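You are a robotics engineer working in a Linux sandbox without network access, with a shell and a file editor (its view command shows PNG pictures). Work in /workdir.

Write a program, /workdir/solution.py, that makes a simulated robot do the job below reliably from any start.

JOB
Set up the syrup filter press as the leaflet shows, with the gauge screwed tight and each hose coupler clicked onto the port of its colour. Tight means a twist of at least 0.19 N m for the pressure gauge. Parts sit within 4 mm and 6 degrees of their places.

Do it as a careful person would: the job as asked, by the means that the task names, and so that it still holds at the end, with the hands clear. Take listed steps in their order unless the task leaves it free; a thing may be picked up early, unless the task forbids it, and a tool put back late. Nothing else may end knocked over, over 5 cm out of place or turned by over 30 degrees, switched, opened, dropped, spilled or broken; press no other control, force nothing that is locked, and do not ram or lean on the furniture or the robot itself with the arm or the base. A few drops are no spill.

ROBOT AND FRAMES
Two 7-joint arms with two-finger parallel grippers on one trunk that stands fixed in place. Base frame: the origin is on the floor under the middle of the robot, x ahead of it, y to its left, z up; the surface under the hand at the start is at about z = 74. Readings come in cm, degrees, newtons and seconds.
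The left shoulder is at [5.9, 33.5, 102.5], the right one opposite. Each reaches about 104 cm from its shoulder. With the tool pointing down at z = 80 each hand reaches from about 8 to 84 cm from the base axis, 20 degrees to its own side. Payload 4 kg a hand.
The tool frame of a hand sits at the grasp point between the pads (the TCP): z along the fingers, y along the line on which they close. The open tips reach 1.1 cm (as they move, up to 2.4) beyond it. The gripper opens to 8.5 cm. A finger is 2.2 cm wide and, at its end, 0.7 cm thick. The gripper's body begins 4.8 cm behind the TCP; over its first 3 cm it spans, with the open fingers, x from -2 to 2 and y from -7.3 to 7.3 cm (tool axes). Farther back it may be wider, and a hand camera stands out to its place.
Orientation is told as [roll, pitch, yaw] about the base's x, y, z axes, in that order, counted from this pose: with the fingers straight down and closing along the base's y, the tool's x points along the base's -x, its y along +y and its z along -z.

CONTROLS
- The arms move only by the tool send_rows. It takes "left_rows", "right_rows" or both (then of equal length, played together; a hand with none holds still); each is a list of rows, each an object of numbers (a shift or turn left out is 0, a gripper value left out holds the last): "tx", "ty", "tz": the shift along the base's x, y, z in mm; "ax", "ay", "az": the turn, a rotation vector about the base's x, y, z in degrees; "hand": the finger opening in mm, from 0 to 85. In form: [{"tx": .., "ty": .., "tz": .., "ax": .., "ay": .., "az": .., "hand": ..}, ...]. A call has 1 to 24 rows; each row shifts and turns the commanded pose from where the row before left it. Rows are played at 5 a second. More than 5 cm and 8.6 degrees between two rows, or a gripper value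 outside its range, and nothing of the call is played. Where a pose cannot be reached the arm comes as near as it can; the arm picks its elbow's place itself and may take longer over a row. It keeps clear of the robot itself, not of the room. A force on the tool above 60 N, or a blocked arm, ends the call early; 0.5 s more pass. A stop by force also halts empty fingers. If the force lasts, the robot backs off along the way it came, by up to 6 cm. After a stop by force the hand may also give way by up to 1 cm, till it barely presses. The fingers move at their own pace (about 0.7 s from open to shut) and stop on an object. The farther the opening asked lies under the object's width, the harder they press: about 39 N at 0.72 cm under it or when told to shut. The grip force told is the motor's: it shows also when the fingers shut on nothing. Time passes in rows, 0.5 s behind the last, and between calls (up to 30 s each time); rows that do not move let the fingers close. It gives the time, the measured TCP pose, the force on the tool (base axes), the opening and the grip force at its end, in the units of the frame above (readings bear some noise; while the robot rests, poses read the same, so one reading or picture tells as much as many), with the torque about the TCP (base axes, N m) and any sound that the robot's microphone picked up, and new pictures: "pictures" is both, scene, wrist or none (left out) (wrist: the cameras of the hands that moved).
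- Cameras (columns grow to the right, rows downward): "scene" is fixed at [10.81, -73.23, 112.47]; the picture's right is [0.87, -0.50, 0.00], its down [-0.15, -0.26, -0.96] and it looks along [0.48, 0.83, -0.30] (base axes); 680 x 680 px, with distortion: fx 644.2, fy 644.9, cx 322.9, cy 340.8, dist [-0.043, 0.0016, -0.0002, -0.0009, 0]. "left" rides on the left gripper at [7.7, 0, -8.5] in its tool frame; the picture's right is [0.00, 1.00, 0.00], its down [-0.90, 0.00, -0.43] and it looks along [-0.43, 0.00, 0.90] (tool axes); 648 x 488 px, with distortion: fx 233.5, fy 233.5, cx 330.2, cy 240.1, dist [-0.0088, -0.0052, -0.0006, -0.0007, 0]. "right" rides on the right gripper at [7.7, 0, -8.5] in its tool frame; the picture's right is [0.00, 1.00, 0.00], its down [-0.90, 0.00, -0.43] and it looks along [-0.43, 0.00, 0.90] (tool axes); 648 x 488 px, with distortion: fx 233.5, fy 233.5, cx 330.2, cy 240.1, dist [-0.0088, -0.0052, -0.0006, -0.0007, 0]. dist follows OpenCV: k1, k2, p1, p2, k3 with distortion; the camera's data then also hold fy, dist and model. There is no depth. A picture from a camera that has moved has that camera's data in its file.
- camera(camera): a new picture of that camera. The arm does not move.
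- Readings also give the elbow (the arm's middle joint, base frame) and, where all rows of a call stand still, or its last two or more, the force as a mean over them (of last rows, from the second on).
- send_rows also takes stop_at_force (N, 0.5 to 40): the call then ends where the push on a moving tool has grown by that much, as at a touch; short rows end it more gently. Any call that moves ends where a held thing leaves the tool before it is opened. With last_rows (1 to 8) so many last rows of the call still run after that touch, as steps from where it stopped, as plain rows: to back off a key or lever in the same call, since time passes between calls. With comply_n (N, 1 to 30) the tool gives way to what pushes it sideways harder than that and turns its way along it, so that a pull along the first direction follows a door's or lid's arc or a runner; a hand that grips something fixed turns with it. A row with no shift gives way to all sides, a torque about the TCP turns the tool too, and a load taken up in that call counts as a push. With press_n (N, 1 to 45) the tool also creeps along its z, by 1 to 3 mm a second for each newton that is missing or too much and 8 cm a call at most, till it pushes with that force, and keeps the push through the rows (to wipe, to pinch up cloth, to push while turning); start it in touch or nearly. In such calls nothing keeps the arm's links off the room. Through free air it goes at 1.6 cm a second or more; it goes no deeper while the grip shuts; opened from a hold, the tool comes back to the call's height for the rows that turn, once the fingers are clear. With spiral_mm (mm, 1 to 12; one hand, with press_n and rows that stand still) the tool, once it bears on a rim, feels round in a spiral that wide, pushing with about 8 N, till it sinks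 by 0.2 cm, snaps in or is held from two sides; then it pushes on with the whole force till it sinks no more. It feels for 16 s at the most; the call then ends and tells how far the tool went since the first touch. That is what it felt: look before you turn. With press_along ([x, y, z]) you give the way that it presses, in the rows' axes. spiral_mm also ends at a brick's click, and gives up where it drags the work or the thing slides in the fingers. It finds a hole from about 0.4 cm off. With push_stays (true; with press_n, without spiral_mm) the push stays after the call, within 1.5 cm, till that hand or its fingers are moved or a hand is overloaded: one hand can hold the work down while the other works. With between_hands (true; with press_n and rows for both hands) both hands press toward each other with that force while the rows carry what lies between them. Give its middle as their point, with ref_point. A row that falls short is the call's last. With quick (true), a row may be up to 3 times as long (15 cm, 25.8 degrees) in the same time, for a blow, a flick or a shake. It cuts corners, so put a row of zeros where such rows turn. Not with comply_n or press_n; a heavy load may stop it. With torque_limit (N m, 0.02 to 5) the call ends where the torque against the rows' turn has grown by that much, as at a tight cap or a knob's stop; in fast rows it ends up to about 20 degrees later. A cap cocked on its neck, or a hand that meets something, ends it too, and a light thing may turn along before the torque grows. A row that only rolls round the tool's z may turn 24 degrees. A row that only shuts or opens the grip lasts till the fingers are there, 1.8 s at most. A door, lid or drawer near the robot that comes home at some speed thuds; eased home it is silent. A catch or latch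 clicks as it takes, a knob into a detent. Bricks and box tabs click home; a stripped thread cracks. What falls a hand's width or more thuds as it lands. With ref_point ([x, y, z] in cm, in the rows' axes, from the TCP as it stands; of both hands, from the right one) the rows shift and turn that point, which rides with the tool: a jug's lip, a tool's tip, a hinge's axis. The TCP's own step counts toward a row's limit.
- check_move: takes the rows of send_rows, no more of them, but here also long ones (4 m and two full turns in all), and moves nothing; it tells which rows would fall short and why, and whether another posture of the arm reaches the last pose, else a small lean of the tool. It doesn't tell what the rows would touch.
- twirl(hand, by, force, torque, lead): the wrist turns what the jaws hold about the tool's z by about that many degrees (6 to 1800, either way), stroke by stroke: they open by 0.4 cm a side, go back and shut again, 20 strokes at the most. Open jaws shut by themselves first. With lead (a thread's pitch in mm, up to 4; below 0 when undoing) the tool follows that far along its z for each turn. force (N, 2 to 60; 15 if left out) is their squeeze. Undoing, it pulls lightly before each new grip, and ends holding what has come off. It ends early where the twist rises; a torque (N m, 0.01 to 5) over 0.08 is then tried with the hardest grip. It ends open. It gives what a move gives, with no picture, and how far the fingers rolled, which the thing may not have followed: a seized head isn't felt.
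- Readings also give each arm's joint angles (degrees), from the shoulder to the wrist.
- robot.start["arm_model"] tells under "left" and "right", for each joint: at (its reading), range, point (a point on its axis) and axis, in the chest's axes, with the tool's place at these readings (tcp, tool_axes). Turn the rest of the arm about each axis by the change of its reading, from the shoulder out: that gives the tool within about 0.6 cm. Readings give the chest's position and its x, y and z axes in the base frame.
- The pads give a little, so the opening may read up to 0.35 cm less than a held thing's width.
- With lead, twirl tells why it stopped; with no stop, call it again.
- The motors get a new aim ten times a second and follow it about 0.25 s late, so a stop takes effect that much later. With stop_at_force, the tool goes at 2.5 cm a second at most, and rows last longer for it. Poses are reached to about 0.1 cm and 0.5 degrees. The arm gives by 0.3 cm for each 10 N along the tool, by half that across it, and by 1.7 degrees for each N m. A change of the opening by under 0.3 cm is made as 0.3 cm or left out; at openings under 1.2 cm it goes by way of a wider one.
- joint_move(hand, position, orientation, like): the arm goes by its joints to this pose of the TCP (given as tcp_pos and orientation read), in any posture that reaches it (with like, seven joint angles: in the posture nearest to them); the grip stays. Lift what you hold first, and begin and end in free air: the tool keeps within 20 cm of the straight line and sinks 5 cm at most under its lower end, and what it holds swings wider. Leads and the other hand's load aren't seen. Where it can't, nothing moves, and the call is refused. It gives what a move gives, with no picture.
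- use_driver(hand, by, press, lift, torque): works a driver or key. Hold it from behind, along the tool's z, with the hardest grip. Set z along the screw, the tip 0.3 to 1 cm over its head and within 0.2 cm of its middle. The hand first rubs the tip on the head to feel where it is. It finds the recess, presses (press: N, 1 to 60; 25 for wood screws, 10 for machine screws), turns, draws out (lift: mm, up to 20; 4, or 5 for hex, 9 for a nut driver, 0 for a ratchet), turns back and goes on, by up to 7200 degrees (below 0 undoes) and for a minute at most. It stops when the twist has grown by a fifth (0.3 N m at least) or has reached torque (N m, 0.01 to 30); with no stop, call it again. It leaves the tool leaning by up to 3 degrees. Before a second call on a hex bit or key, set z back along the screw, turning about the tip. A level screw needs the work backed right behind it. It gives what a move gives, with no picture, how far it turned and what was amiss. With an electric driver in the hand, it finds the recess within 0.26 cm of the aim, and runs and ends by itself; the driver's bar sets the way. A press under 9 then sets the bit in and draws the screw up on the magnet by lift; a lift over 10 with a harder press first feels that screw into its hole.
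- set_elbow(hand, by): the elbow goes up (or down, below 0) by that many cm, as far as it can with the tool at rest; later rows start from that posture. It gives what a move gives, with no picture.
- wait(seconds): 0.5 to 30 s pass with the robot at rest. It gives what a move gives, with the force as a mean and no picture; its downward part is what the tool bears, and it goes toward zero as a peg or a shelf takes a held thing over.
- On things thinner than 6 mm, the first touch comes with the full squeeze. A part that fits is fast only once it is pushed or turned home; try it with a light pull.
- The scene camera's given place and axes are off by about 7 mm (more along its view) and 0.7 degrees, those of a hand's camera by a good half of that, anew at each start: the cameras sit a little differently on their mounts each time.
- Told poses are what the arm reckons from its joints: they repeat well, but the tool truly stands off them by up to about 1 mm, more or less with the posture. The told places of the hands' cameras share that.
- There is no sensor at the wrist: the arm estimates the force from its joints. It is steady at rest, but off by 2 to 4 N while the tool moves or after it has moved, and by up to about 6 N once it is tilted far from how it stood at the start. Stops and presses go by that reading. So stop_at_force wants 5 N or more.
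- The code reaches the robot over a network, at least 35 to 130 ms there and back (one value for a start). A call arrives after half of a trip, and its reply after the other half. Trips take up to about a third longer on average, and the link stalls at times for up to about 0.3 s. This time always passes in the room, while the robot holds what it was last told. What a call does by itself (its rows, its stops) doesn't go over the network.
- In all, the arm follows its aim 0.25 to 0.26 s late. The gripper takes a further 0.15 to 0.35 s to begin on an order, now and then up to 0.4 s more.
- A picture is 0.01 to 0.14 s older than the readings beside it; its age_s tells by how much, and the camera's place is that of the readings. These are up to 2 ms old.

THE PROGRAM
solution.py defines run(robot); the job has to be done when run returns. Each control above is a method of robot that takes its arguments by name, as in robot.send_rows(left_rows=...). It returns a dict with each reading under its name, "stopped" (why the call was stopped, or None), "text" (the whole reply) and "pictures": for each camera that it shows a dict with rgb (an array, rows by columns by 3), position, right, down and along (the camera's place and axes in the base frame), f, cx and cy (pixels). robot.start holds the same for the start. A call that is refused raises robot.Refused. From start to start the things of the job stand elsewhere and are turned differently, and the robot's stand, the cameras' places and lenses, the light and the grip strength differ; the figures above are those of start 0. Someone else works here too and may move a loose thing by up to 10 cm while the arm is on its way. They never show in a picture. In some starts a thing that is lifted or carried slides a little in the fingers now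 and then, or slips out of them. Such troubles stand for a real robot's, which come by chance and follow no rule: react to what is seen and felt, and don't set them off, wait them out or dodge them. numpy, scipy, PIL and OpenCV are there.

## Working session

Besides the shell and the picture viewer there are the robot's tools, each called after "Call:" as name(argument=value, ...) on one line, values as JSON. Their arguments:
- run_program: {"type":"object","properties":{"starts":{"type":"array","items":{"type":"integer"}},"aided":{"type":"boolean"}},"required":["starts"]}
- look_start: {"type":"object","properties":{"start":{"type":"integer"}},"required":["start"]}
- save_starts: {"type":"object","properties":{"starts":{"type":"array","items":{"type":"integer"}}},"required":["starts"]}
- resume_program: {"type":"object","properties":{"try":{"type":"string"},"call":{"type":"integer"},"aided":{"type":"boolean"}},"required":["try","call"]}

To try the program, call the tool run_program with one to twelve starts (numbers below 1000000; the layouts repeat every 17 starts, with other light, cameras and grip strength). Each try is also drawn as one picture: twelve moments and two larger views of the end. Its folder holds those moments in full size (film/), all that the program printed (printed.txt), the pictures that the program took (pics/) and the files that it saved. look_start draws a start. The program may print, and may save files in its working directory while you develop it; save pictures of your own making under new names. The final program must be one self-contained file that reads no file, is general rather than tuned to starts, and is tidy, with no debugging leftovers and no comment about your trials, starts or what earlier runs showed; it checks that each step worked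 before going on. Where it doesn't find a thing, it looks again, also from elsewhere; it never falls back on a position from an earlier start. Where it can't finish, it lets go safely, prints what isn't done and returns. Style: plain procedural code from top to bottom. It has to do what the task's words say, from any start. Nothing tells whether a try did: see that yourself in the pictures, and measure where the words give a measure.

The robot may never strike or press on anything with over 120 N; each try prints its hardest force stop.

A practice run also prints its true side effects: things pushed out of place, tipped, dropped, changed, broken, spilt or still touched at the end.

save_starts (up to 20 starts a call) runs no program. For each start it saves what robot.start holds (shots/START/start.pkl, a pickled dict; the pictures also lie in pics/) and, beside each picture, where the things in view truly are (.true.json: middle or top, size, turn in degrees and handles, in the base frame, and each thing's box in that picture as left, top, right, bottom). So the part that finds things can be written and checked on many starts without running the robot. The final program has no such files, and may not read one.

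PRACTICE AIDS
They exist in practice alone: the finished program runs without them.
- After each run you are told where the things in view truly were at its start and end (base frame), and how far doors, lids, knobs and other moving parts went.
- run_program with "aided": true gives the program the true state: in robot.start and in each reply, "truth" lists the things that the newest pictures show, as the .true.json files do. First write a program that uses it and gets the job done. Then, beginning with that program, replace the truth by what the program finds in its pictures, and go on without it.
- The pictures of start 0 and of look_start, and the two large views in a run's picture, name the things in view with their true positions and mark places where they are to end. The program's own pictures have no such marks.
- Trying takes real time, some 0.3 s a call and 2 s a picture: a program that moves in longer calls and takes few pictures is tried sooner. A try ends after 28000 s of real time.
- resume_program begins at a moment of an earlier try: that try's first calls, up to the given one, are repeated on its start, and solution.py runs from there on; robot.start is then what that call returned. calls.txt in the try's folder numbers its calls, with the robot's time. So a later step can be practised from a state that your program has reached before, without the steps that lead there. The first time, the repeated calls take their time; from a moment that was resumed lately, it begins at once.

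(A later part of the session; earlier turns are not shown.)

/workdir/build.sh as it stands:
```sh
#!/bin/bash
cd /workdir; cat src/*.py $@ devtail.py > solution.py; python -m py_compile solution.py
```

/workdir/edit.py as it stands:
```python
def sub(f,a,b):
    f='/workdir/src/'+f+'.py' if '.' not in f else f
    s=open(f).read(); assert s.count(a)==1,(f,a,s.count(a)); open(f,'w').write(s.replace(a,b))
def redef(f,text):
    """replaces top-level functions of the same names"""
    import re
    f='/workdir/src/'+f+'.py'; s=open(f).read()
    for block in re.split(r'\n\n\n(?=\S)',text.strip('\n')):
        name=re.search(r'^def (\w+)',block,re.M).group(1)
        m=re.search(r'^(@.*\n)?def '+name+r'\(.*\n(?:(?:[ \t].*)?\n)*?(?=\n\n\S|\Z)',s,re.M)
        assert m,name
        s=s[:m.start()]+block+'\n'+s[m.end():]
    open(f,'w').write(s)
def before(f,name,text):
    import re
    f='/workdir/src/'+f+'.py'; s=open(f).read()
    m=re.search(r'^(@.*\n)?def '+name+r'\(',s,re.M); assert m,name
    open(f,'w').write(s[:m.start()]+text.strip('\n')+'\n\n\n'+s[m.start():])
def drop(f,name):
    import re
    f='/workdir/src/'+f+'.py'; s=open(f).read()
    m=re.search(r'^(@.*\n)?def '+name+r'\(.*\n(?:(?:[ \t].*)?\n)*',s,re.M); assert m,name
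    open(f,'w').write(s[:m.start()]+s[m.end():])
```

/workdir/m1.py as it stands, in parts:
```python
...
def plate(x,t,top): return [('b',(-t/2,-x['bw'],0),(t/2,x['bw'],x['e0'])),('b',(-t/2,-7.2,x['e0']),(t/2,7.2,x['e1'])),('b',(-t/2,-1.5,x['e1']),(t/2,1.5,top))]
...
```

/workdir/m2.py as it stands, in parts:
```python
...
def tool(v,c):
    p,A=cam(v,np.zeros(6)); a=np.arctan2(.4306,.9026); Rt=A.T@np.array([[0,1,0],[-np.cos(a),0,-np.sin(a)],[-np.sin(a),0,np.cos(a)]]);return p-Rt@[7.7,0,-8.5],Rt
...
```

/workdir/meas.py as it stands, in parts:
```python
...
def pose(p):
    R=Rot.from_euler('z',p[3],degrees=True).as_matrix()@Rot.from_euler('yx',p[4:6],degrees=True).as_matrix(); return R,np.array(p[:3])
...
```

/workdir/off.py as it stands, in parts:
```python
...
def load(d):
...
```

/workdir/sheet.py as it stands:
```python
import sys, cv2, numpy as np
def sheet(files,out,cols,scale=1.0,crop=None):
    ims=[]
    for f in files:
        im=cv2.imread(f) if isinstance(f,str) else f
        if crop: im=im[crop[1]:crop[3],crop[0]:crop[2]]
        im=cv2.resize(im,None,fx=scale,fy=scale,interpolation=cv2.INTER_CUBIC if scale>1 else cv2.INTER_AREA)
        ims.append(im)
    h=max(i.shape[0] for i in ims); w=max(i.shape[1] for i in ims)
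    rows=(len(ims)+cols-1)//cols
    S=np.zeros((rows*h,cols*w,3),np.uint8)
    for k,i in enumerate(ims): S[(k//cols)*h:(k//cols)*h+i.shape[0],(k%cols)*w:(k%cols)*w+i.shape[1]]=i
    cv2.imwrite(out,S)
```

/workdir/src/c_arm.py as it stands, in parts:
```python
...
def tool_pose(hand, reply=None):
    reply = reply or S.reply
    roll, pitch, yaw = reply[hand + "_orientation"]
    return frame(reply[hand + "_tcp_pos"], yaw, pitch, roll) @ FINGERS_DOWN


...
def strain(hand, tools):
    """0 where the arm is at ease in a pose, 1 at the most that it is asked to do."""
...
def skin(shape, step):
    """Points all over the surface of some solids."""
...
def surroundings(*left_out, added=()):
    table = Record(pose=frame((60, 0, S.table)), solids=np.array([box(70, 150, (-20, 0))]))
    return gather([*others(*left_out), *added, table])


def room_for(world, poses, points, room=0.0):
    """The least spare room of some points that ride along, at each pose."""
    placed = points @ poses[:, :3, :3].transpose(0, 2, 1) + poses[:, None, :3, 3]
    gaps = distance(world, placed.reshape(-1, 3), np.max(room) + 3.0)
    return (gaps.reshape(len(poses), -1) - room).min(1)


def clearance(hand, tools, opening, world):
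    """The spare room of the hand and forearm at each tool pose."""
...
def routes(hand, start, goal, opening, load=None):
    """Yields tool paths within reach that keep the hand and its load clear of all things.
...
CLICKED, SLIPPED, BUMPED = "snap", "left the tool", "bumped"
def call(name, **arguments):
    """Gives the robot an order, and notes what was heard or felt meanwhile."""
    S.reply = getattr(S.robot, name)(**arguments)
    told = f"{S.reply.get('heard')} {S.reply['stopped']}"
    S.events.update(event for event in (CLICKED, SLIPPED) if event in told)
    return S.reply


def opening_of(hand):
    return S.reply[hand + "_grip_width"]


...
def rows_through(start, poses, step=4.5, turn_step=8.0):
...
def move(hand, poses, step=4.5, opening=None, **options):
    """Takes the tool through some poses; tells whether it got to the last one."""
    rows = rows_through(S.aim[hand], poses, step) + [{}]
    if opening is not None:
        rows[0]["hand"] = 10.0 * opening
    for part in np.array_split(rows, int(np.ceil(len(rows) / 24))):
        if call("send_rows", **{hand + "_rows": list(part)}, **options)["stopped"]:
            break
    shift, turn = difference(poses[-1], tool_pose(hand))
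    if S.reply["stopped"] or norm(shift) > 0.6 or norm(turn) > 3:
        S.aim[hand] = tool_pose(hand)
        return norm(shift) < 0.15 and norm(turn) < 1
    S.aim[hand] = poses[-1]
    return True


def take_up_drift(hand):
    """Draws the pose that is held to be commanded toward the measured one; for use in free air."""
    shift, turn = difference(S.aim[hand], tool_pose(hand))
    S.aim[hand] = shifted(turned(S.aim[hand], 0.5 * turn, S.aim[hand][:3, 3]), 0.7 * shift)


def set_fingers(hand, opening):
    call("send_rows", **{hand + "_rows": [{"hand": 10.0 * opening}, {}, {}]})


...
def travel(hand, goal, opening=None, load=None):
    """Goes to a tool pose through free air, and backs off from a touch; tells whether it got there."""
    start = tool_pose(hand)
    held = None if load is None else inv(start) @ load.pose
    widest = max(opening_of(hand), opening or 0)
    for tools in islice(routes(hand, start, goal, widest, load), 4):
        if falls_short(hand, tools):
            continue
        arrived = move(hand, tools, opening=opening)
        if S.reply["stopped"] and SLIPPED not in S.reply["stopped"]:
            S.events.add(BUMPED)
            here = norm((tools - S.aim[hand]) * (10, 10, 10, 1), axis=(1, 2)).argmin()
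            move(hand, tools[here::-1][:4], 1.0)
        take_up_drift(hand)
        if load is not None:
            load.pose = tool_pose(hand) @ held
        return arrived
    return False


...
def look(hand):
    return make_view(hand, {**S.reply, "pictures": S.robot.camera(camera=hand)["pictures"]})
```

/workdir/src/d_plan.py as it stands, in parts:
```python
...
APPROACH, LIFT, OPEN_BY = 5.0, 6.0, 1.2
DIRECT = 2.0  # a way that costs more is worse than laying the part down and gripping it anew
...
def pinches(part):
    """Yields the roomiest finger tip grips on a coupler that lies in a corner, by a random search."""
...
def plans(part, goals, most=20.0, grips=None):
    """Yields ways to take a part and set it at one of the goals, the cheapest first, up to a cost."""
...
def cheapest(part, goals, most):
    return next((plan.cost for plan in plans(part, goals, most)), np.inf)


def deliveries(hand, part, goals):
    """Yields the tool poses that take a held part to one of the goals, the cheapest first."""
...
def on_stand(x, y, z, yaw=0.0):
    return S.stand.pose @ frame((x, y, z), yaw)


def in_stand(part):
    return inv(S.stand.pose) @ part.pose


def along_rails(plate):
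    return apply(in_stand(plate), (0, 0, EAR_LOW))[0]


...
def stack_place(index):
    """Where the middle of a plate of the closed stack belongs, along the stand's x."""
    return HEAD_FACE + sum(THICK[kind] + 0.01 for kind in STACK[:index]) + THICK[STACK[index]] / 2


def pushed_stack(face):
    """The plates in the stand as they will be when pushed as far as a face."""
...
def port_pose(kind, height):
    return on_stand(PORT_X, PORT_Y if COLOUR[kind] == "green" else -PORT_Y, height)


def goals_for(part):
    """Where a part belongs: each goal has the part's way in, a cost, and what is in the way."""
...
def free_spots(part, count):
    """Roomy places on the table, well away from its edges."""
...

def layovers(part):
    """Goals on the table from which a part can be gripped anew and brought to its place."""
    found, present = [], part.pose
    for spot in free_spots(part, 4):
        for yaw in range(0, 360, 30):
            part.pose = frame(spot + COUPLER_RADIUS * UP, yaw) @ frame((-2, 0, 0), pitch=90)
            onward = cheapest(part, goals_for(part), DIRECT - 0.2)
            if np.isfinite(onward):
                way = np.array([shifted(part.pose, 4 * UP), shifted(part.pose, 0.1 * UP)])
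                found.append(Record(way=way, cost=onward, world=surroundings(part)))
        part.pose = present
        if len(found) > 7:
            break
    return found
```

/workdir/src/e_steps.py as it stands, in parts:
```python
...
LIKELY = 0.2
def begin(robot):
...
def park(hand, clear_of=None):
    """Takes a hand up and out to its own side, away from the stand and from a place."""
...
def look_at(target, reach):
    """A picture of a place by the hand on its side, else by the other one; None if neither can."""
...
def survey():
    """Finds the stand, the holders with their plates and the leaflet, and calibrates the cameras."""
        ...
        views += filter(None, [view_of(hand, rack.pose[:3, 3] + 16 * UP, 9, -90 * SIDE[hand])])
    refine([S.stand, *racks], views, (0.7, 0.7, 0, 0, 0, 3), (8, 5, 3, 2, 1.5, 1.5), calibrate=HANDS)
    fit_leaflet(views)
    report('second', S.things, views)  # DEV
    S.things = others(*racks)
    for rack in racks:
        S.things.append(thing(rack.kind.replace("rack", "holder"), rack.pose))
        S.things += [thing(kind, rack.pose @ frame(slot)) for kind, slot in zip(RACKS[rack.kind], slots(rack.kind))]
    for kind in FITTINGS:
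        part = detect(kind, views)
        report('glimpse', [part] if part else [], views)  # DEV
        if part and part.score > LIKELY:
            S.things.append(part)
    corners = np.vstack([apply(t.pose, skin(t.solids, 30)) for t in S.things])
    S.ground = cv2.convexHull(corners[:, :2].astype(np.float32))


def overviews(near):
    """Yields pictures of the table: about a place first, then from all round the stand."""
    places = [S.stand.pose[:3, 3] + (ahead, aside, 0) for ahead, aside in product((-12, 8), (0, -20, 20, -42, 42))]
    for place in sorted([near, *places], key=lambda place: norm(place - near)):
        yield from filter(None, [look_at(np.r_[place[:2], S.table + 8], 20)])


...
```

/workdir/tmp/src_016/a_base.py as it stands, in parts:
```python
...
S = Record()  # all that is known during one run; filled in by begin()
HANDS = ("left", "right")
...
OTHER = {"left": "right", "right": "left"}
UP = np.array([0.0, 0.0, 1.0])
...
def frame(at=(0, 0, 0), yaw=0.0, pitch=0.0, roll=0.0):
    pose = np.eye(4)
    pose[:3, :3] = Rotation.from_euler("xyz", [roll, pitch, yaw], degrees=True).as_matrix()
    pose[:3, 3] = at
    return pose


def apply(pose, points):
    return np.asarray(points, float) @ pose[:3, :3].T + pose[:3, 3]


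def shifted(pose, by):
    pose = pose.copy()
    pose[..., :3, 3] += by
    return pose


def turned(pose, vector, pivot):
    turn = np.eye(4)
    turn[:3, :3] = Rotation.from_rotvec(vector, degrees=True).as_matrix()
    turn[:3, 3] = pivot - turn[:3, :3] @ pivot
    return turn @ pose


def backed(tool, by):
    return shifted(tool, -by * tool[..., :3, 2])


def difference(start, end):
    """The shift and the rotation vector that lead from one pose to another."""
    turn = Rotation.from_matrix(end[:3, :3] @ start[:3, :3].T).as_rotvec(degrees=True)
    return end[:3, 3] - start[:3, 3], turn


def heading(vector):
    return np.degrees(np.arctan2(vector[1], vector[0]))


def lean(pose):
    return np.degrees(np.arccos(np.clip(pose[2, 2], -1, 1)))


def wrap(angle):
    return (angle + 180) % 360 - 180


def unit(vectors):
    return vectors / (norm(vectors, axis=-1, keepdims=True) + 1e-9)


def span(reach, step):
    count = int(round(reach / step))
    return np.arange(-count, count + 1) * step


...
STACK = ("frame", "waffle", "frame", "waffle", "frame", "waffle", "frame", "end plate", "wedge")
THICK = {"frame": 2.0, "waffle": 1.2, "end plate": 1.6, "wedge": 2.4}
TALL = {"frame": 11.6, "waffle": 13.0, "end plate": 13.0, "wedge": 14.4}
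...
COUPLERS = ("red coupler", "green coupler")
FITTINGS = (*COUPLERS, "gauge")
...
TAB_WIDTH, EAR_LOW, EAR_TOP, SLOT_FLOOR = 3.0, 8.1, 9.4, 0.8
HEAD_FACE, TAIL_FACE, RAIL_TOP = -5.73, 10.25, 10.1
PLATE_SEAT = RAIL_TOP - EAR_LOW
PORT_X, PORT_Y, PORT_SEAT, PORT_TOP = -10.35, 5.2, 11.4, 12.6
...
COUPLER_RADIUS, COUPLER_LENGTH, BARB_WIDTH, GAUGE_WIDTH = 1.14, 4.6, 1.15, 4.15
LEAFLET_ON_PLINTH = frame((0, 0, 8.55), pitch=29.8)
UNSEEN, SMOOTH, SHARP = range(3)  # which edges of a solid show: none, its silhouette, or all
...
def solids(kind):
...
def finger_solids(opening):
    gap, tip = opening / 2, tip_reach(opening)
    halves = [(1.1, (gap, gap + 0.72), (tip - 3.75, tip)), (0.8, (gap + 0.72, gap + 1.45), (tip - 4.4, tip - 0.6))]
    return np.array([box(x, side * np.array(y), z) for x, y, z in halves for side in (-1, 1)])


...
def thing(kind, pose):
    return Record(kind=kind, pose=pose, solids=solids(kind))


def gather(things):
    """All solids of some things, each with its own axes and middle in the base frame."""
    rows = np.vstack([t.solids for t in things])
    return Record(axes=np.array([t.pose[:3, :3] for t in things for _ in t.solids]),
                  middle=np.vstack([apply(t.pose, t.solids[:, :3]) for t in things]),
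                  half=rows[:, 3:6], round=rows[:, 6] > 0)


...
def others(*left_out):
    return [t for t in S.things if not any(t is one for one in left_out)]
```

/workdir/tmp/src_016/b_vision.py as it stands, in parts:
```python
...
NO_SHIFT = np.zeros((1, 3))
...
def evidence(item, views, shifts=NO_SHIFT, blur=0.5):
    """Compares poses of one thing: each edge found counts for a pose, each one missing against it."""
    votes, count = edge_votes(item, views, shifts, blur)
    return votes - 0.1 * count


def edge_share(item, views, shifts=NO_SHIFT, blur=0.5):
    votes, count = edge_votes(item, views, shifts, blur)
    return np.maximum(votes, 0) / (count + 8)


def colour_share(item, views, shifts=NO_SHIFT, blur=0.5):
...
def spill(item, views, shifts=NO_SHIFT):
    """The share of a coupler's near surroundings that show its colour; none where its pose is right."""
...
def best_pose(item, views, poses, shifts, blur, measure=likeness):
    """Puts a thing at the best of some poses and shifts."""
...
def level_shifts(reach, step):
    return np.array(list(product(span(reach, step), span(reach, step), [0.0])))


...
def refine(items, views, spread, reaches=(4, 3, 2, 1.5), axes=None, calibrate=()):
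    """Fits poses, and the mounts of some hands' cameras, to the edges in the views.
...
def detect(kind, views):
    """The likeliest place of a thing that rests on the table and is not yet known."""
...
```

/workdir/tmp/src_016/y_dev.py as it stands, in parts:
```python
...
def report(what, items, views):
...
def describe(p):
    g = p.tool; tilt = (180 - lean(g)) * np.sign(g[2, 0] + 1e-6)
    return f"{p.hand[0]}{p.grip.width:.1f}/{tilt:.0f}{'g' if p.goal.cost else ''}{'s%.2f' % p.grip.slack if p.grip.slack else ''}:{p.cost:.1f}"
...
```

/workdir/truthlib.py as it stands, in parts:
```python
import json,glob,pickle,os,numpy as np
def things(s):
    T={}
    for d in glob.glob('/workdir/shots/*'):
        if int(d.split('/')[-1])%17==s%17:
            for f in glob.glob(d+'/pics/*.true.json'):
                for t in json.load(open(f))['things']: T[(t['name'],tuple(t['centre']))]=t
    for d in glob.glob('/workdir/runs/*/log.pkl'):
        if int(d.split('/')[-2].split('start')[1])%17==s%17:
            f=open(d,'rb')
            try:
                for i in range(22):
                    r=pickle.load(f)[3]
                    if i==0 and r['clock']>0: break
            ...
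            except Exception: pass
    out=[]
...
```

```bash
cd /workdir && ./py - <<'E'
from edit import *
sub('c_arm','''    rows = rows_through(S.aim[hand], poses, step) + [{}]
    if opening is not None:
        rows[0]["hand"] = 10.0 * opening
''','''    rows = rows_through(S.aim[hand], poses, step) + [{}]
    if opening is not None:
        rows.insert(0 if opening < opening_of(hand) else len(rows), {"hand": 10.0 * opening})
''')
sub('c_arm','''    """Takes the tool through some poses; tells whether it got to the last one."""''','''    """Takes the tool through some poses, at the narrower opening; tells whether it got to the last one."""''')
sub('c_arm','''    widest = max(opening_of(hand), opening or 0)
    for tools in islice(routes(hand, start, goal, widest, load), 4):''','''    for tools in islice(routes(hand, start, goal, min(opening_of(hand), opening or 8.5), load), 4):''')
sub('a_base','''    return Record(kind=kind, pose=pose, solids=solids(kind))''','''    """source is where it last rested, seen whether its pose is confirmed, fast whether it clicked or is threaded."""
    return Record(kind=kind, pose=pose, solids=solids(kind), source=pose, seen=False, fast=False, tight=False)''')
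before('d_plan','layovers','''
def resting_poses(kind):
    """The ways in which a part can be left on the table, about the origin."""
    points = skin(solids(kind), 0.3)
    for pitch, yaws in [(0, [0]), (GAUGE_TIPPED, range(0, 360, 30))] if kind == "gauge" else [(90, range(0, 360, 30))]:
        tipped = apply(frame(pitch=pitch), points)
        for yaw in yaws:
            yield frame(yaw=yaw) @ frame((-tipped[:, 0].mean(), 0, -tipped[:, 2].min()), pitch=pitch)


def rest_goal(part, pose, cost=0.0):
    return Record(way=np.array([shifted(pose, 5 * UP), shifted(pose, 0.1 * UP)]), cost=cost, world=surroundings(part))
''')
redef('d_plan','''
def layovers(part, most):
    """Goals on the table from which a part can be gripped anew and brought to its place, up to a cost."""
    found, present = [], part.pose
    for spot in free_spots(part, 4):
        for resting in resting_poses(part.kind):
            part.pose = shifted(resting, spot)
            if room_for(gather(others(part)), part.pose[None], skin(part.solids, 1.0))[0] > 0.8:
                found.append(rest_goal(part, part.pose, cheapest(part, goals_for(part), most)))
        part.pose, found = present, [goal for goal in found if goal.cost < most]
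        if len(found) > 7:
            break
    return found
''')
sub('a_base','LEAFLET_ON_PLINTH =','GAUGE_TIPPED = 55.0  # its lean when it lies on its rim and its foot\nLEAFLET_ON_PLINTH =')
E
cat > src/f_steps.py <<'E'


# ---------------------------------------------------------------- close looks

def is_seen(part, views):
    """Whether close views show a part as its pose says."""
    if part.kind in COUPLERS:
        return (edge_share(part, views)[0] > 0.25 and colour_share(part, views)[0] > 0.6
                and spill(part, views)[0] < (0.15 if part.pose[2, 3] < S.table + 5 else 1))
    return edge_share(part, views)[0] > (0.47 if part.kind == "gauge" else 0.38)


def track(part, view):
    """Fits a resting part to a close view; tells whether it is about where it was expected."""
    pivot = part.pose[:3, 3]
    poses = [turned(part.pose, yaw * UP, pivot) for yaw in span(12 if part.kind in COUPLERS else 3, 3)]
    best_pose(part, [view], poses, level_shifts(0.7, 0.1), 1.0, evidence if part.kind == "gauge" else likeness)
    refine([part], [view], (0.3, 0.3, 0, 0, 0, 3), (3, 2, 1.5))
    report('track', [part], [view])  # DEV
    part.seen = is_seen(part, [view])
    return part.seen


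def track_stand(view, *also_on_it):
    """Fits the stand to a view, and takes along what is on it."""
    before = S.stand.pose
    refine([S.stand], [view], (0.15, 0.15, 0, 0, 0, 0.7), (5, 3, 2, 1.5))
    for part in (*S.stack, *S.fitted, *also_on_it):
        part.pose = S.stand.pose @ inv(before) @ part.pose
    report('stand', [S.stand], [view])  # DEV


def track_held(hand, part, view):
    """Finds how a part sits between the pads: as it was taken, unless it has clearly slid by its weight."""
    pads, fits = tool_pose(hand) @ frame((0, 0, 1.2)), []
    was = part.pose  # DEV
    when_lifted = part.source @ inv(part.pose) @ pads
    downs = unit(np.array([when_lifted[2, :3], pads[2, :3]]) * (-1, 0, -1)) @ pads[:3, :3].T
    for slides in (NO_SHIFT, np.vstack([downs * length for length in np.arange(0.3, 1.7, 0.1)])):
        best_pose(part, [view], [part.pose], slides, 1.0, evidence)
        refine([part], [view], (0.1, 0.1, 0.1, 0.7, 1.5, 0.7), (4, 3, 2), pads)
        fits.append((evidence(part, [view])[0], part.pose))
    part.pose = fits[int(fits[1][0] > 1.1 * max(fits[0][0], 0) + 6)][1]
    print('held scores', fits[0][0].round(1), fits[1][0].round(1))  # DEV
    print('held moved', *[pads[:3, :3].T @ v for v in difference(was, part.pose)])  # DEV
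    report('held', [part], [view])  # DEV


# ---------------------------------------------------------------- taking and bringing

PRESS_GIVE = 0.05  # how far a press leaves the commanded pose under the tool at least, for each newton
MOST_SLIDE = 1.6  # how much lower than thought a part may hang in the fingers


def is_loaded(hand):
    return opening_of(hand) > 0.6 and S.reply[hand + "_grip_force"] > 8


def holding(hand):
    return is_loaded(hand) and not S.events & {SLIPPED, BUMPED}


def height_over(hand, tool):
    return tool_pose(hand)[2, 3] - tool[2, 3]


def carry(hand, part, tools, step=0.6, **options):
    """Moves a part as long as it is held; tells whether it got to the last pose."""
    if not holding(hand):
        return False
    held = inv(tool_pose(hand)) @ part.pose
    arrived = move(hand, tools, step, **options)
    part.pose = tool_pose(hand) @ held
    return arrived and holding(hand)


def rise_to(hand, pose):
    """Takes the open hand up in two goes, since a press leaves the commanded pose uncertain."""
    for _ in range(2):
        move(hand, [pose], 0.6)
        S.aim[hand] = tool_pose(hand)


def let_go(hand, rise=0.0):
    if is_loaded(hand):
        set_fingers(hand, min(opening_of(hand) + OPEN_BY - 0.2, 8.5))
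    if rise:
        rise_to(hand, shifted(S.aim[hand], rise * UP))
    move(hand, [backed(S.aim[hand], APPROACH)], 1.0)


def grasp(part, goals, grips=None):
    """Closes a hand on a part by a grip that suits one of the goals; returns the hand, or None."""
    part.seen = False
    for plan in islice(plans(part, goals, grips=grips), 6):
        hand, grip = plan.hand, plan.grip
        print('PLAN', part.kind, describe(plan))  # DEV
        park(OTHER[hand], part.pose[:3, 3])
        if BUMPED in S.events or travel(hand, backed(part.pose @ plan.tool, APPROACH), grip.opening):
            break
    else:
        return None
    if BUMPED in S.events or not track(part, look(hand)):
        return None
    tool, part.source, part.seen = part.pose @ plan.tool, part.pose, False
    move(hand, [backed(tool, APPROACH - 1), tool], 0.5, stop_at_force=10)
    if norm(difference(tool, tool_pose(hand))[0]) < 0.3:
        set_fingers(hand, 0)
        if abs(opening_of(hand) - grip.width) < 0.45:
            off_middle = apply(inv(plan.tool), COUPLER_LENGTH / 2 * UP)[1] * (part.kind in COUPLERS)
            part.pose = shifted(part.pose, -off_middle * tool[:3, 1])
            return hand
        set_fingers(hand, grip.opening)
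    move(hand, [backed(tool, APPROACH)], 1.0)
    return None


def pick_up(part, goals, grips=None):
    hand = grasp(part, goals, grips)
    if hand:
        carry(hand, part, [shifted(S.aim[hand], LIFT * UP)], 1.0)
    return hand if hand and holding(hand) else None


def bring_over(hand, part, make_goals):
    """Carries a part over a goal and lines it up by sight; returns the tool's way in, or None."""
    for attempt in range(5):
        for tools in deliveries(hand, part, make_goals(part)):
            shift, turn = difference(tool_pose(hand), tools[0])
            if attempt and norm(shift) < 0.8 and norm(turn) < 4:
                return tools
            if travel(hand, tools[0], load=part) or not holding(hand):
                break
        else:
            break
        if not holding(hand):
            break
        view = look(hand)
        track_held(hand, part, view)
        track_stand(view)
    return None


def insert(hand, part, make_goals, enter):
    """Brings a held part to a goal and sets it in by a given means, in up to three goes."""
    for _ in range(3):
        tools = bring_over(hand, part, make_goals) if holding(hand) else None
        if tools is None:
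            break
        if enter(hand, part, tools):
            return holding(hand)
        carry(hand, part, [shifted(S.aim[hand], -height_over(hand, tools[0]) * UP)])
    return False


def touch_down(hand, part, tools):
    """Lowers a part till it rests; tells whether it does so at about the goal's height."""
    resting = tools[-1] @ inv(tool_pose(hand)) @ part.pose
    carry(hand, part, [tools[0], shifted(tools[-1], -MOST_SLIDE * UP)], 0.25, stop_at_force=6)
    if height_over(hand, tools[-1]) > MOST_SLIDE:
        return False
    part.pose = resting
    return True


def set_down(hand, part, goals):
    """Lays a held part down at one of some goals; tells whether that worked."""
    if not insert(hand, part, lambda _: goals, touch_down):
        return False
    let_go(hand)
    return True


def empty_hand(hand, part):
    """Puts a part that is still held back, else on a free spot, else on whatever lies below."""
    on_table = [shifted(resting, spot) for spot in free_spots(part, 3) for resting in resting_poses(part.kind)]
    for poses in ([part.source], on_table):
        S.events.clear()
        if not is_loaded(hand) or set_down(hand, part, [rest_goal(part, pose) for pose in poses]):
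            return
    move(hand, [shifted(S.aim[hand], (S.table - S.aim[hand][2, 3]) * UP)], 0.5, stop_at_force=6)
    let_go(hand)


def push_down(hand, force, poses=(), **options):
    """Presses down with a force, standing still or going through some poses, and eases off again."""
    rows = rows_through(S.aim[hand], poses) or 8 * [{}]
    if call("send_rows", **{hand + "_rows": rows}, press_n=force, press_along=[0, 0, -1], **options)["stopped"]:
        S.aim[hand] = tool_pose(hand)
    else:
        aim = [S.aim[hand], *poses][-1]
        reached = shifted(aim, height_over(hand, aim) * UP)
        S.aim[hand] = shifted(reached, -PRESS_GIVE * force * UP)
        move(hand, [reached])


def lay_over(part):
    """Moves a part to where it can be gripped well, unless it lies so; tells whether it had to."""
    enough = DIRECT + 2 * (part.kind in THICK)
    if cheapest(part, goals_for(part), enough) < enough:
        return False
    goals = layovers(part, enough - 0.2)
    grips = None if cheapest(part, goals, 20) < 20 else list(pinches(part))
    if next(plans(part, goals, grips=grips), None) is None:
        return False
    hand = pick_up(part, goals, grips)
    if hand:
        set_down(hand, part, goals)
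    return True


# ---------------------------------------------------------------- plates

def plate_offsets(plate):
    """How far the next plate is from its place: along the rails, across or up, and in degrees."""
    x, y, z = apply(in_stand(plate), (0, 0, TALL[plate.kind] / 2)) - (0, 0, PLATE_SEAT + TALL[plate.kind] / 2)
    yaw = wrap(2 * heading(in_stand(plate)[:3, 0])) / 2
    return abs(x - stack_place(len(S.stack))), np.hypot(y, z), np.hypot(yaw, lean(plate.pose))


def is_hanging(plate):
    along, across, angle = plate_offsets(plate)
    return along < TAIL_FACE - HEAD_FACE and across < 1 and angle < 12


def track_hanging(plate, view):
    """Fits a plate that has been let go on the rails."""
    ears = frame((0, 0, EAR_LOW))
    settled = shifted(plate.pose, (S.stand.pose[2, 3] + RAIL_TOP - (plate.pose @ ears)[2, 3]) * UP)
    upright = frame((settled @ ears)[:3, 3], heading(settled[:3, 0])) @ inv(ears)
    best_pose(plate, [view], [settled, upright], level_shifts(0.4, 0.1), 1.0)
    refine([plate], [view], (0.3, 0.3, 0.1, 2, 2, 2), (3, 2, 1.5), plate.pose @ ears)
    plate.seen = is_seen(plate, [view])


def lower_plate(hand, plate, tools):
    """Lowers a plate till its ears are just over the rails, then takes it along them."""
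    if carry(hand, plate, [tools[0], shifted(tools[1], MOST_SLIDE * UP)], stop_at_force=8):
        carry(hand, plate, tools[1:2], 0.3, stop_at_force=8)
    early = height_over(hand, tools[1])
    if early > MOST_SLIDE:
        return False
    if S.reply["stopped"]:
        slid = (early + 0.35) * UP
        plate.pose, tools = shifted(plate.pose, -slid), shifted(tools, slid)
    carry(hand, plate, tools[1:], 0.3, stop_at_force=8)
    return True


def slide_home(hand, plate):
    """Takes a plate that hangs on the rails along them to the stack."""
    way = goals_for(plate)[0].way[1:] @ frame(yaw=0 if in_stand(plate)[0, 0] > 0 else 180)
    carry(hand, plate, [shifted(S.aim[hand], 0.25 * UP), *way[1:] @ inv(plate.pose) @ tool_pose(hand)],
          0.3, stop_at_force=8)


def hang_plate(plate):
    """One go at hanging a plate against the stack, and a look at how it hangs."""
    home = goals_for(plate)[:1]
    if is_hanging(plate) and cheapest(plate, home, 20) < 20:
        hand = grasp(plate, home)
        if hand:
            slide_home(hand, plate)
    else:
        hand = None if lay_over(plate) else pick_up(plate, goals_for(plate))
        hand = hand if hand and insert(hand, plate, goals_for, lower_plate) else None
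    if hand:
        let_go(hand)
        view = look(hand)
        track_stand(view, plate)
        track_hanging(plate, view)
        report('placed', [plate], [view])  # DEV


# ---------------------------------------------------------------- couplers

def click_on(hand, coupler, tools):
    """Sets a coupler over its port; tells whether it sits on the port, clicked or not."""
    if carry(hand, coupler, [tools[0], shifted(tools[-1], -0.9 * UP)], 0.2, stop_at_force=6) or not holding(hand):
        return False
    held = inv(tool_pose(hand)) @ coupler.pose
    if height_over(hand, tools[-1]) > 0.75:
        push_down(hand, 15, spiral_mm=5)
    coupler.pose = tool_pose(hand) @ held
    return CLICKED in S.events or -0.55 < height_over(hand, tools[-1]) < 0.75


def grip_barb(hand, coupler):
    """Shifts the grip from a standing coupler's body to its barb, where the fingers bear on its collar."""
    collar = gather([Record(pose=port_pose(coupler.kind, PORT_SEAT + 0.15), solids=coupler.solids[:2])])
    tools = np.array([shifted(S.aim[hand], rise * UP) for rise in np.arange(1.0, 6, 0.1)])
    clear = room_for(collar, tools, skin(finger_solids(BARB_WIDTH), 0.3)) > 0.1
    set_fingers(hand, 2 * COUPLER_RADIUS + OPEN_BY)
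    rise_to(hand, tools[clear.argmax()])
    set_fingers(hand, 0)
    return abs(opening_of(hand) - BARB_WIDTH) < 0.6


def press_home(hand, coupler):
    """Presses a coupler that sits on its port harder and harder; tells whether it has clicked."""
    seated = S.aim[hand][2, 3]
    for force in (20, 28):
        if CLICKED not in S.events and S.aim[hand][2, 3] > seated - 0.3:
            push_down(hand, force)
    if CLICKED not in S.events and grip_barb(hand, coupler):
        for force in (36, 45, 45):
            if CLICKED not in S.events:
                push_down(hand, force)
    return CLICKED in S.events


def look_at_fitted(hand, part):
    """Looks whether a coupler or the gauge that has just been let go is on its seat."""
    view = look(hand)
    track_stand(view)
    part.pose = goals_for(part)[0].way[-1]
    refine([part], [view], (0.1, 0.1, 0.1, 1, 1, 0), (3, 2))
    report('placed', [part], [view])  # DEV
    part.seen = is_seen(part, [view])


def fit_coupler(coupler):
    """One go at clicking a coupler onto its port."""
    hand = None if lay_over(coupler) else pick_up(coupler, goals_for(coupler))
    if hand and insert(hand, coupler, goals_for, click_on):
        coupler.fast = press_home(hand, coupler)
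        let_go(hand, 1.5)
        look_at_fitted(hand, coupler)


# ---------------------------------------------------------------- gauge

THREAD_PITCH, TIGHT = 0.15, 0.19


def pipe_turn(tool, angle):
    """A tool pose, turned about the pipe and lowered or raised as the thread leads."""
    return shifted(turned(tool, angle * UP, on_stand(PORT_X, 0, 0)[:3, 3]), THREAD_PITCH * angle / 360 * UP)


def stroke_angles(hand, gauge, tool):
    """The angles, in tightening order, through which the hand is free to turn about the pipe."""
    ends = []
    for side in (1, -1):
        angles = side * np.arange(6, 85, 6)
        tools = np.array([pipe_turn(tool, angle) for angle in angles])
        free = (strain(hand, tools) < 0.9) & (clearance(hand, tools, GAUGE_WIDTH + OPEN_BY, surroundings(gauge)) > 0.3)
        ends.append(side * max(30, 6 * np.cumprod(free).sum()))
    return np.linspace(*ends, int(np.ceil((ends[0] - ends[1]) / 7.5)) + 1)


def start_thread(hand, gauge, tools):
    """Sets the gauge on the pipe, turns it under a light push, and tells by a pull whether it has caught."""
    angles = stroke_angles(hand, gauge, tools[-1])
    carry(hand, gauge, [pipe_turn(tools[0], angle) for angle in np.linspace(0, angles[0], 12)])
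    seated = pipe_turn(tools[-1], angles[0])
    missed = carry(hand, gauge, [shifted(seated, -0.4 * UP)], 0.15, stop_at_force=6)
    held, touch = inv(tool_pose(hand)) @ gauge.pose, S.aim[hand]
    if missed or not holding(hand) or height_over(hand, seated) > 0.8 + MOST_SLIDE:
        return False
    push_down(hand, 6, [pipe_turn(touch, angle - angles[0]) for angle in angles[1:]])
    gauge.pose, turned_in = tool_pose(hand) @ held, S.aim[hand]
    if carry(hand, gauge, [shifted(turned_in, 0.8 * UP)], 0.08, stop_at_force=7):
        return False
    carry(hand, gauge, [turned_in])
    gauge.stroke = [pipe_turn(shifted(turned_in, -0.15 * UP), angle - angles[-1]) for angle in angles]
    return True


def release_twist(hand):
    """Opens the fingers and tells the twist that they bore."""
    twist = S.reply[hand + "_wrist_torque"][2]
    set_fingers(hand, GAUGE_WIDTH + 1.0)
    return twist - S.reply[hand + "_wrist_torque"][2]


def screw_in(hand, stroke):
    """Turns the gauge stroke by stroke till it has twice in a row borne well over the twist that is asked."""
    borne = [0, release_twist(hand)]
    for _ in range(int(2500 / (7.5 * len(stroke))) + 6):
        here = np.argmin([norm(difference(S.aim[hand], tool)[1]) for tool in stroke])
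        move(hand, stroke[here::-1])
        take_up_drift(hand)
        set_fingers(hand, 0)
        if abs(opening_of(hand) - GAUGE_WIDTH) > 0.45:
            return False
        if borne[-1] > 1.5 * TIGHT or not move(hand, stroke[1:], torque_limit=0.6):
            move(hand, [pipe_turn(S.aim[hand], -angle) for angle in range(1, 11)])
        borne.append(release_twist(hand))
        print('twist', round(borne[-1], 2))  # DEV
        if borne[-2] > 1.5 * TIGHT and borne[-1] > 2 * TIGHT:
            return True
    return False


def fit_gauge(gauge):
    """One go at screwing the gauge onto its pipe, or at going on with that."""
    if gauge.fast and is_seated(gauge):
        hand = grasp(gauge, goals_for(gauge))
        if hand:
            gauge.stroke = [pipe_turn(S.aim[hand], angle) for angle in stroke_angles(hand, gauge, S.aim[hand])]
    else:
        hand = None if lay_over(gauge) else pick_up(gauge, goals_for(gauge))
        gauge.fast = bool(hand) and insert(hand, gauge, goals_for, start_thread)
    if hand and gauge.fast:
        gauge.tight = screw_in(hand, gauge.stroke)
        let_go(hand)
        look_at_fitted(hand, gauge)


# ---------------------------------------------------------------- the job

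GOES = 12


def is_seated(fitting):
    seat = goals_for(fitting)[0].way[-1]
    return norm(fitting.pose[:3, 3] - seat[:3, 3]) < 0.7 and lean(fitting.pose) < 12


def is_installed(part):
    if part.kind in THICK:
        along, across, angle = plate_offsets(part)
        return np.hypot(along, across) < 0.3 and angle < 4
    return is_seated(part) and (part.tight if part.kind == "gauge" else part.fast)


def note_installed(part):
    if part.kind in THICK:
        for earlier, pushed in zip(S.stack, pushed_stack(along_rails(part) - THICK[part.kind] / 2)):
            earlier.pose = pushed.pose
    (S.stack if part.kind in THICK else S.fitted).append(part)


def install(kind):
    """Has goes at one step of the leaflet till it is seen to have worked; tells whether it has."""
    step = hang_plate if kind in THICK else fit_coupler if kind in COUPLERS else fit_gauge
    part = min([t for t in others(*S.stack) if t.kind == kind], key=lambda t: norm(in_stand(t)[:3, 3]),
               default=thing(kind, S.stand.pose))
    for go in range(GOES + 1):
        if not (part.seen or find(part)):
            break
        if is_installed(part):
            note_installed(part)
            return True
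        if go: print('AGAIN', kind)  # DEV
        if go < GOES:
            S.events.clear()
            step(part)
            for hand in filter(is_loaded, HANDS):
                empty_hand(hand, part)
    return False


def run(robot):
    begin(robot)
    survey()
    for kind in (*STACK, *FITTINGS):
        if not install(kind):
            print("Not done:", kind)
            break
    for hand in HANDS:
        park(hand)
E
./py - <<'E'
from edit import *
redef('e_steps','''
def find(part):
    """Looks for a loose part afresh and confirms it from close by; tells whether it is found."""
    S.things, views = others(part), []
    for view in overviews(part.pose[:3, 3]):
        views.append(view)
        guess = detect(part.kind, views) if part.kind in FITTINGS else None
        report('found', [guess] if guess else [], views)  # DEV
        if guess and guess.score > LIKELY:
            views += filter(None, [look_at(apply(guess.pose, 2 * UP), 10)])
            guess = detect(part.kind, views[-2:])
            if guess and guess.score > LIKELY and track(guess, views[-1]):
                part.pose, part.seen = guess.pose, True
                S.things.append(part)
                return True
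    return False
''')
sub('e_steps','''    for kind in FITTINGS:
        part = detect''','''    for item in S.things:
        item.seen = True
    for kind in FITTINGS:
        part = detect''')
E
grep -h "grip_force" runs/016_start4/*.txt | head -3; ./py - <<'E'
from off import *
L=load('016_start4')
for n,name,k,r,st in L[20:60]:
    for h in HANDS:
        if h+'_rows' in k and name=='send_rows': print(n,h,k[h+'_rows'][0].get('hand'),r[h+'_grip_width'],r[h+'_grip_force'],end=' | ')
E
```

```text
20 left None 3.21 0.0 | 21 left 0.0 2.01 42.9 | 22 left None 2.01 42.5 | 24 left None 2.01 42.5 | 26 left None 2.01 42.5 | 27 left None 2.01 42.5 | 28 left 30.099999999999998 3.0 0.0 | 29 left None 3.0 0.0 | 32 left None 3.0 0.1 | 33 left None 3.0 0.0 | 35 right 24.0 2.4 0.1 | 37 right None 2.4 0.0 | 38 right 0.0 1.2 43.2 | 39 right None 1.2 43.0 | 41 right None 1.2 42.5 | 42 right None 1.2 42.6 | 44 right None 1.2 42.9 | 45 right None 1.2 42.8 | 46 right 21.999999999999996 2.19 0.0 | 47 right None 2.19 0.0 | 50 right None 2.19 0.0 | 51 right None 2.19 0.1 | 53 left 32.0 3.33 0.0 | 55 left None 3.33 0.1 | 56 left 0.0 2.01 42.4 | 57 left None 2.01 43.2 | 59 left None 2.01 42.6 | 
```

```bash
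cd /workdir && cat > tmp/inject.py <<'E'


import sys as _sys
_call = call
DROPS = Record(chance=0.0, left=99, random=None, kinds=None)
def call(name, **k):
    """opens the fingers on the way, to practise finding a fallen part"""
    f = _sys._getframe(2); hand = 'left' if 'left_rows' in k else 'right'
    if DROPS.random is None: DROPS.random = np.random.default_rng(int(np.asarray(S.robot.start['pictures']['left']['rgb']).sum()))
    load = f.f_locals.get('load') if f.f_code.co_name == 'travel' else None
    if name == 'send_rows' and load is not None and DROPS.left and len(k[hand + '_rows']) > 5 and not getattr(load, 'dropped', 0) and (DROPS.kinds is None or load.kind in DROPS.kinds) and DROPS.random.random() < DROPS.chance:
        rows = [dict(r) for r in k[hand + '_rows']]; at = int(DROPS.random.integers(0, len(rows) - 2)); DROPS.left -= 1; load.dropped = 1
        rows[at]['hand'] = 10 * opening_of(hand) + 8
        _call(name, **{hand + '_rows': rows[:at + 3]})
        _call(name, **{hand + '_rows': [{'hand': 0.0}, {}]})
        print('DROPPED', load.kind, at, len(rows))
        S.reply = {**S.reply, 'stopped': 'the held thing left the tool'}; S.events.add(SLIPPED)
        return S.reply
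    return _call(name, **k)
E
cat > tmp/exp_drop.py <<'E'


def run(robot):
    begin(robot)
    survey()
    count = int(DROPS.random.integers(0, 8))
    for kind in STACK[:count]:
        if not install(kind):
            return
    DROPS.chance = 1.0
    pair = [['frame', 'frame', 'end plate'][DROPS.random.integers(3)], ['waffle', 'waffle', 'wedge'][DROPS.random.integers(3)]]
    for kind in ['gauge', COUPLERS[count % 2]] + pair:
        parts = [t for t in others(*S.stack) if t.kind == kind] or [t for t in others(*S.stack) if t.kind == {'frame': 'end plate', 'waffle': 'wedge'}.get(kind)]
        if not parts: continue
        part = parts[DROPS.random.integers(len(parts))]
        if not (part.seen or find(part)): continue
        S.events.clear()
        hand = pick_up(part, goals_for(part))
        if hand:
            bring_over(hand, part, goals_for)
        if SLIPPED not in S.events:
            for hand in filter(is_loaded, HANDS): empty_hand(hand, part)
            continue
        print('LOST', part.kind, part.pose.round(4).tolist(), part.source.round(4).tolist())
        S.things = others(part)
        for view in islice(overviews(part.pose[:3, 3]), 5): pass
        print('VIEWED')
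E
sed -i 's/yield from filter(None, \[look_at(np.r_\[place\[:2\], S.table + 8\], 20)\])/yield from filter(None, [look_at(np.r_[place[:2], S.table + 8], 22)])/' src/e_steps.py; ./build.sh tmp/inject.py tmp/exp_drop.py
```

```text
(no output)
```

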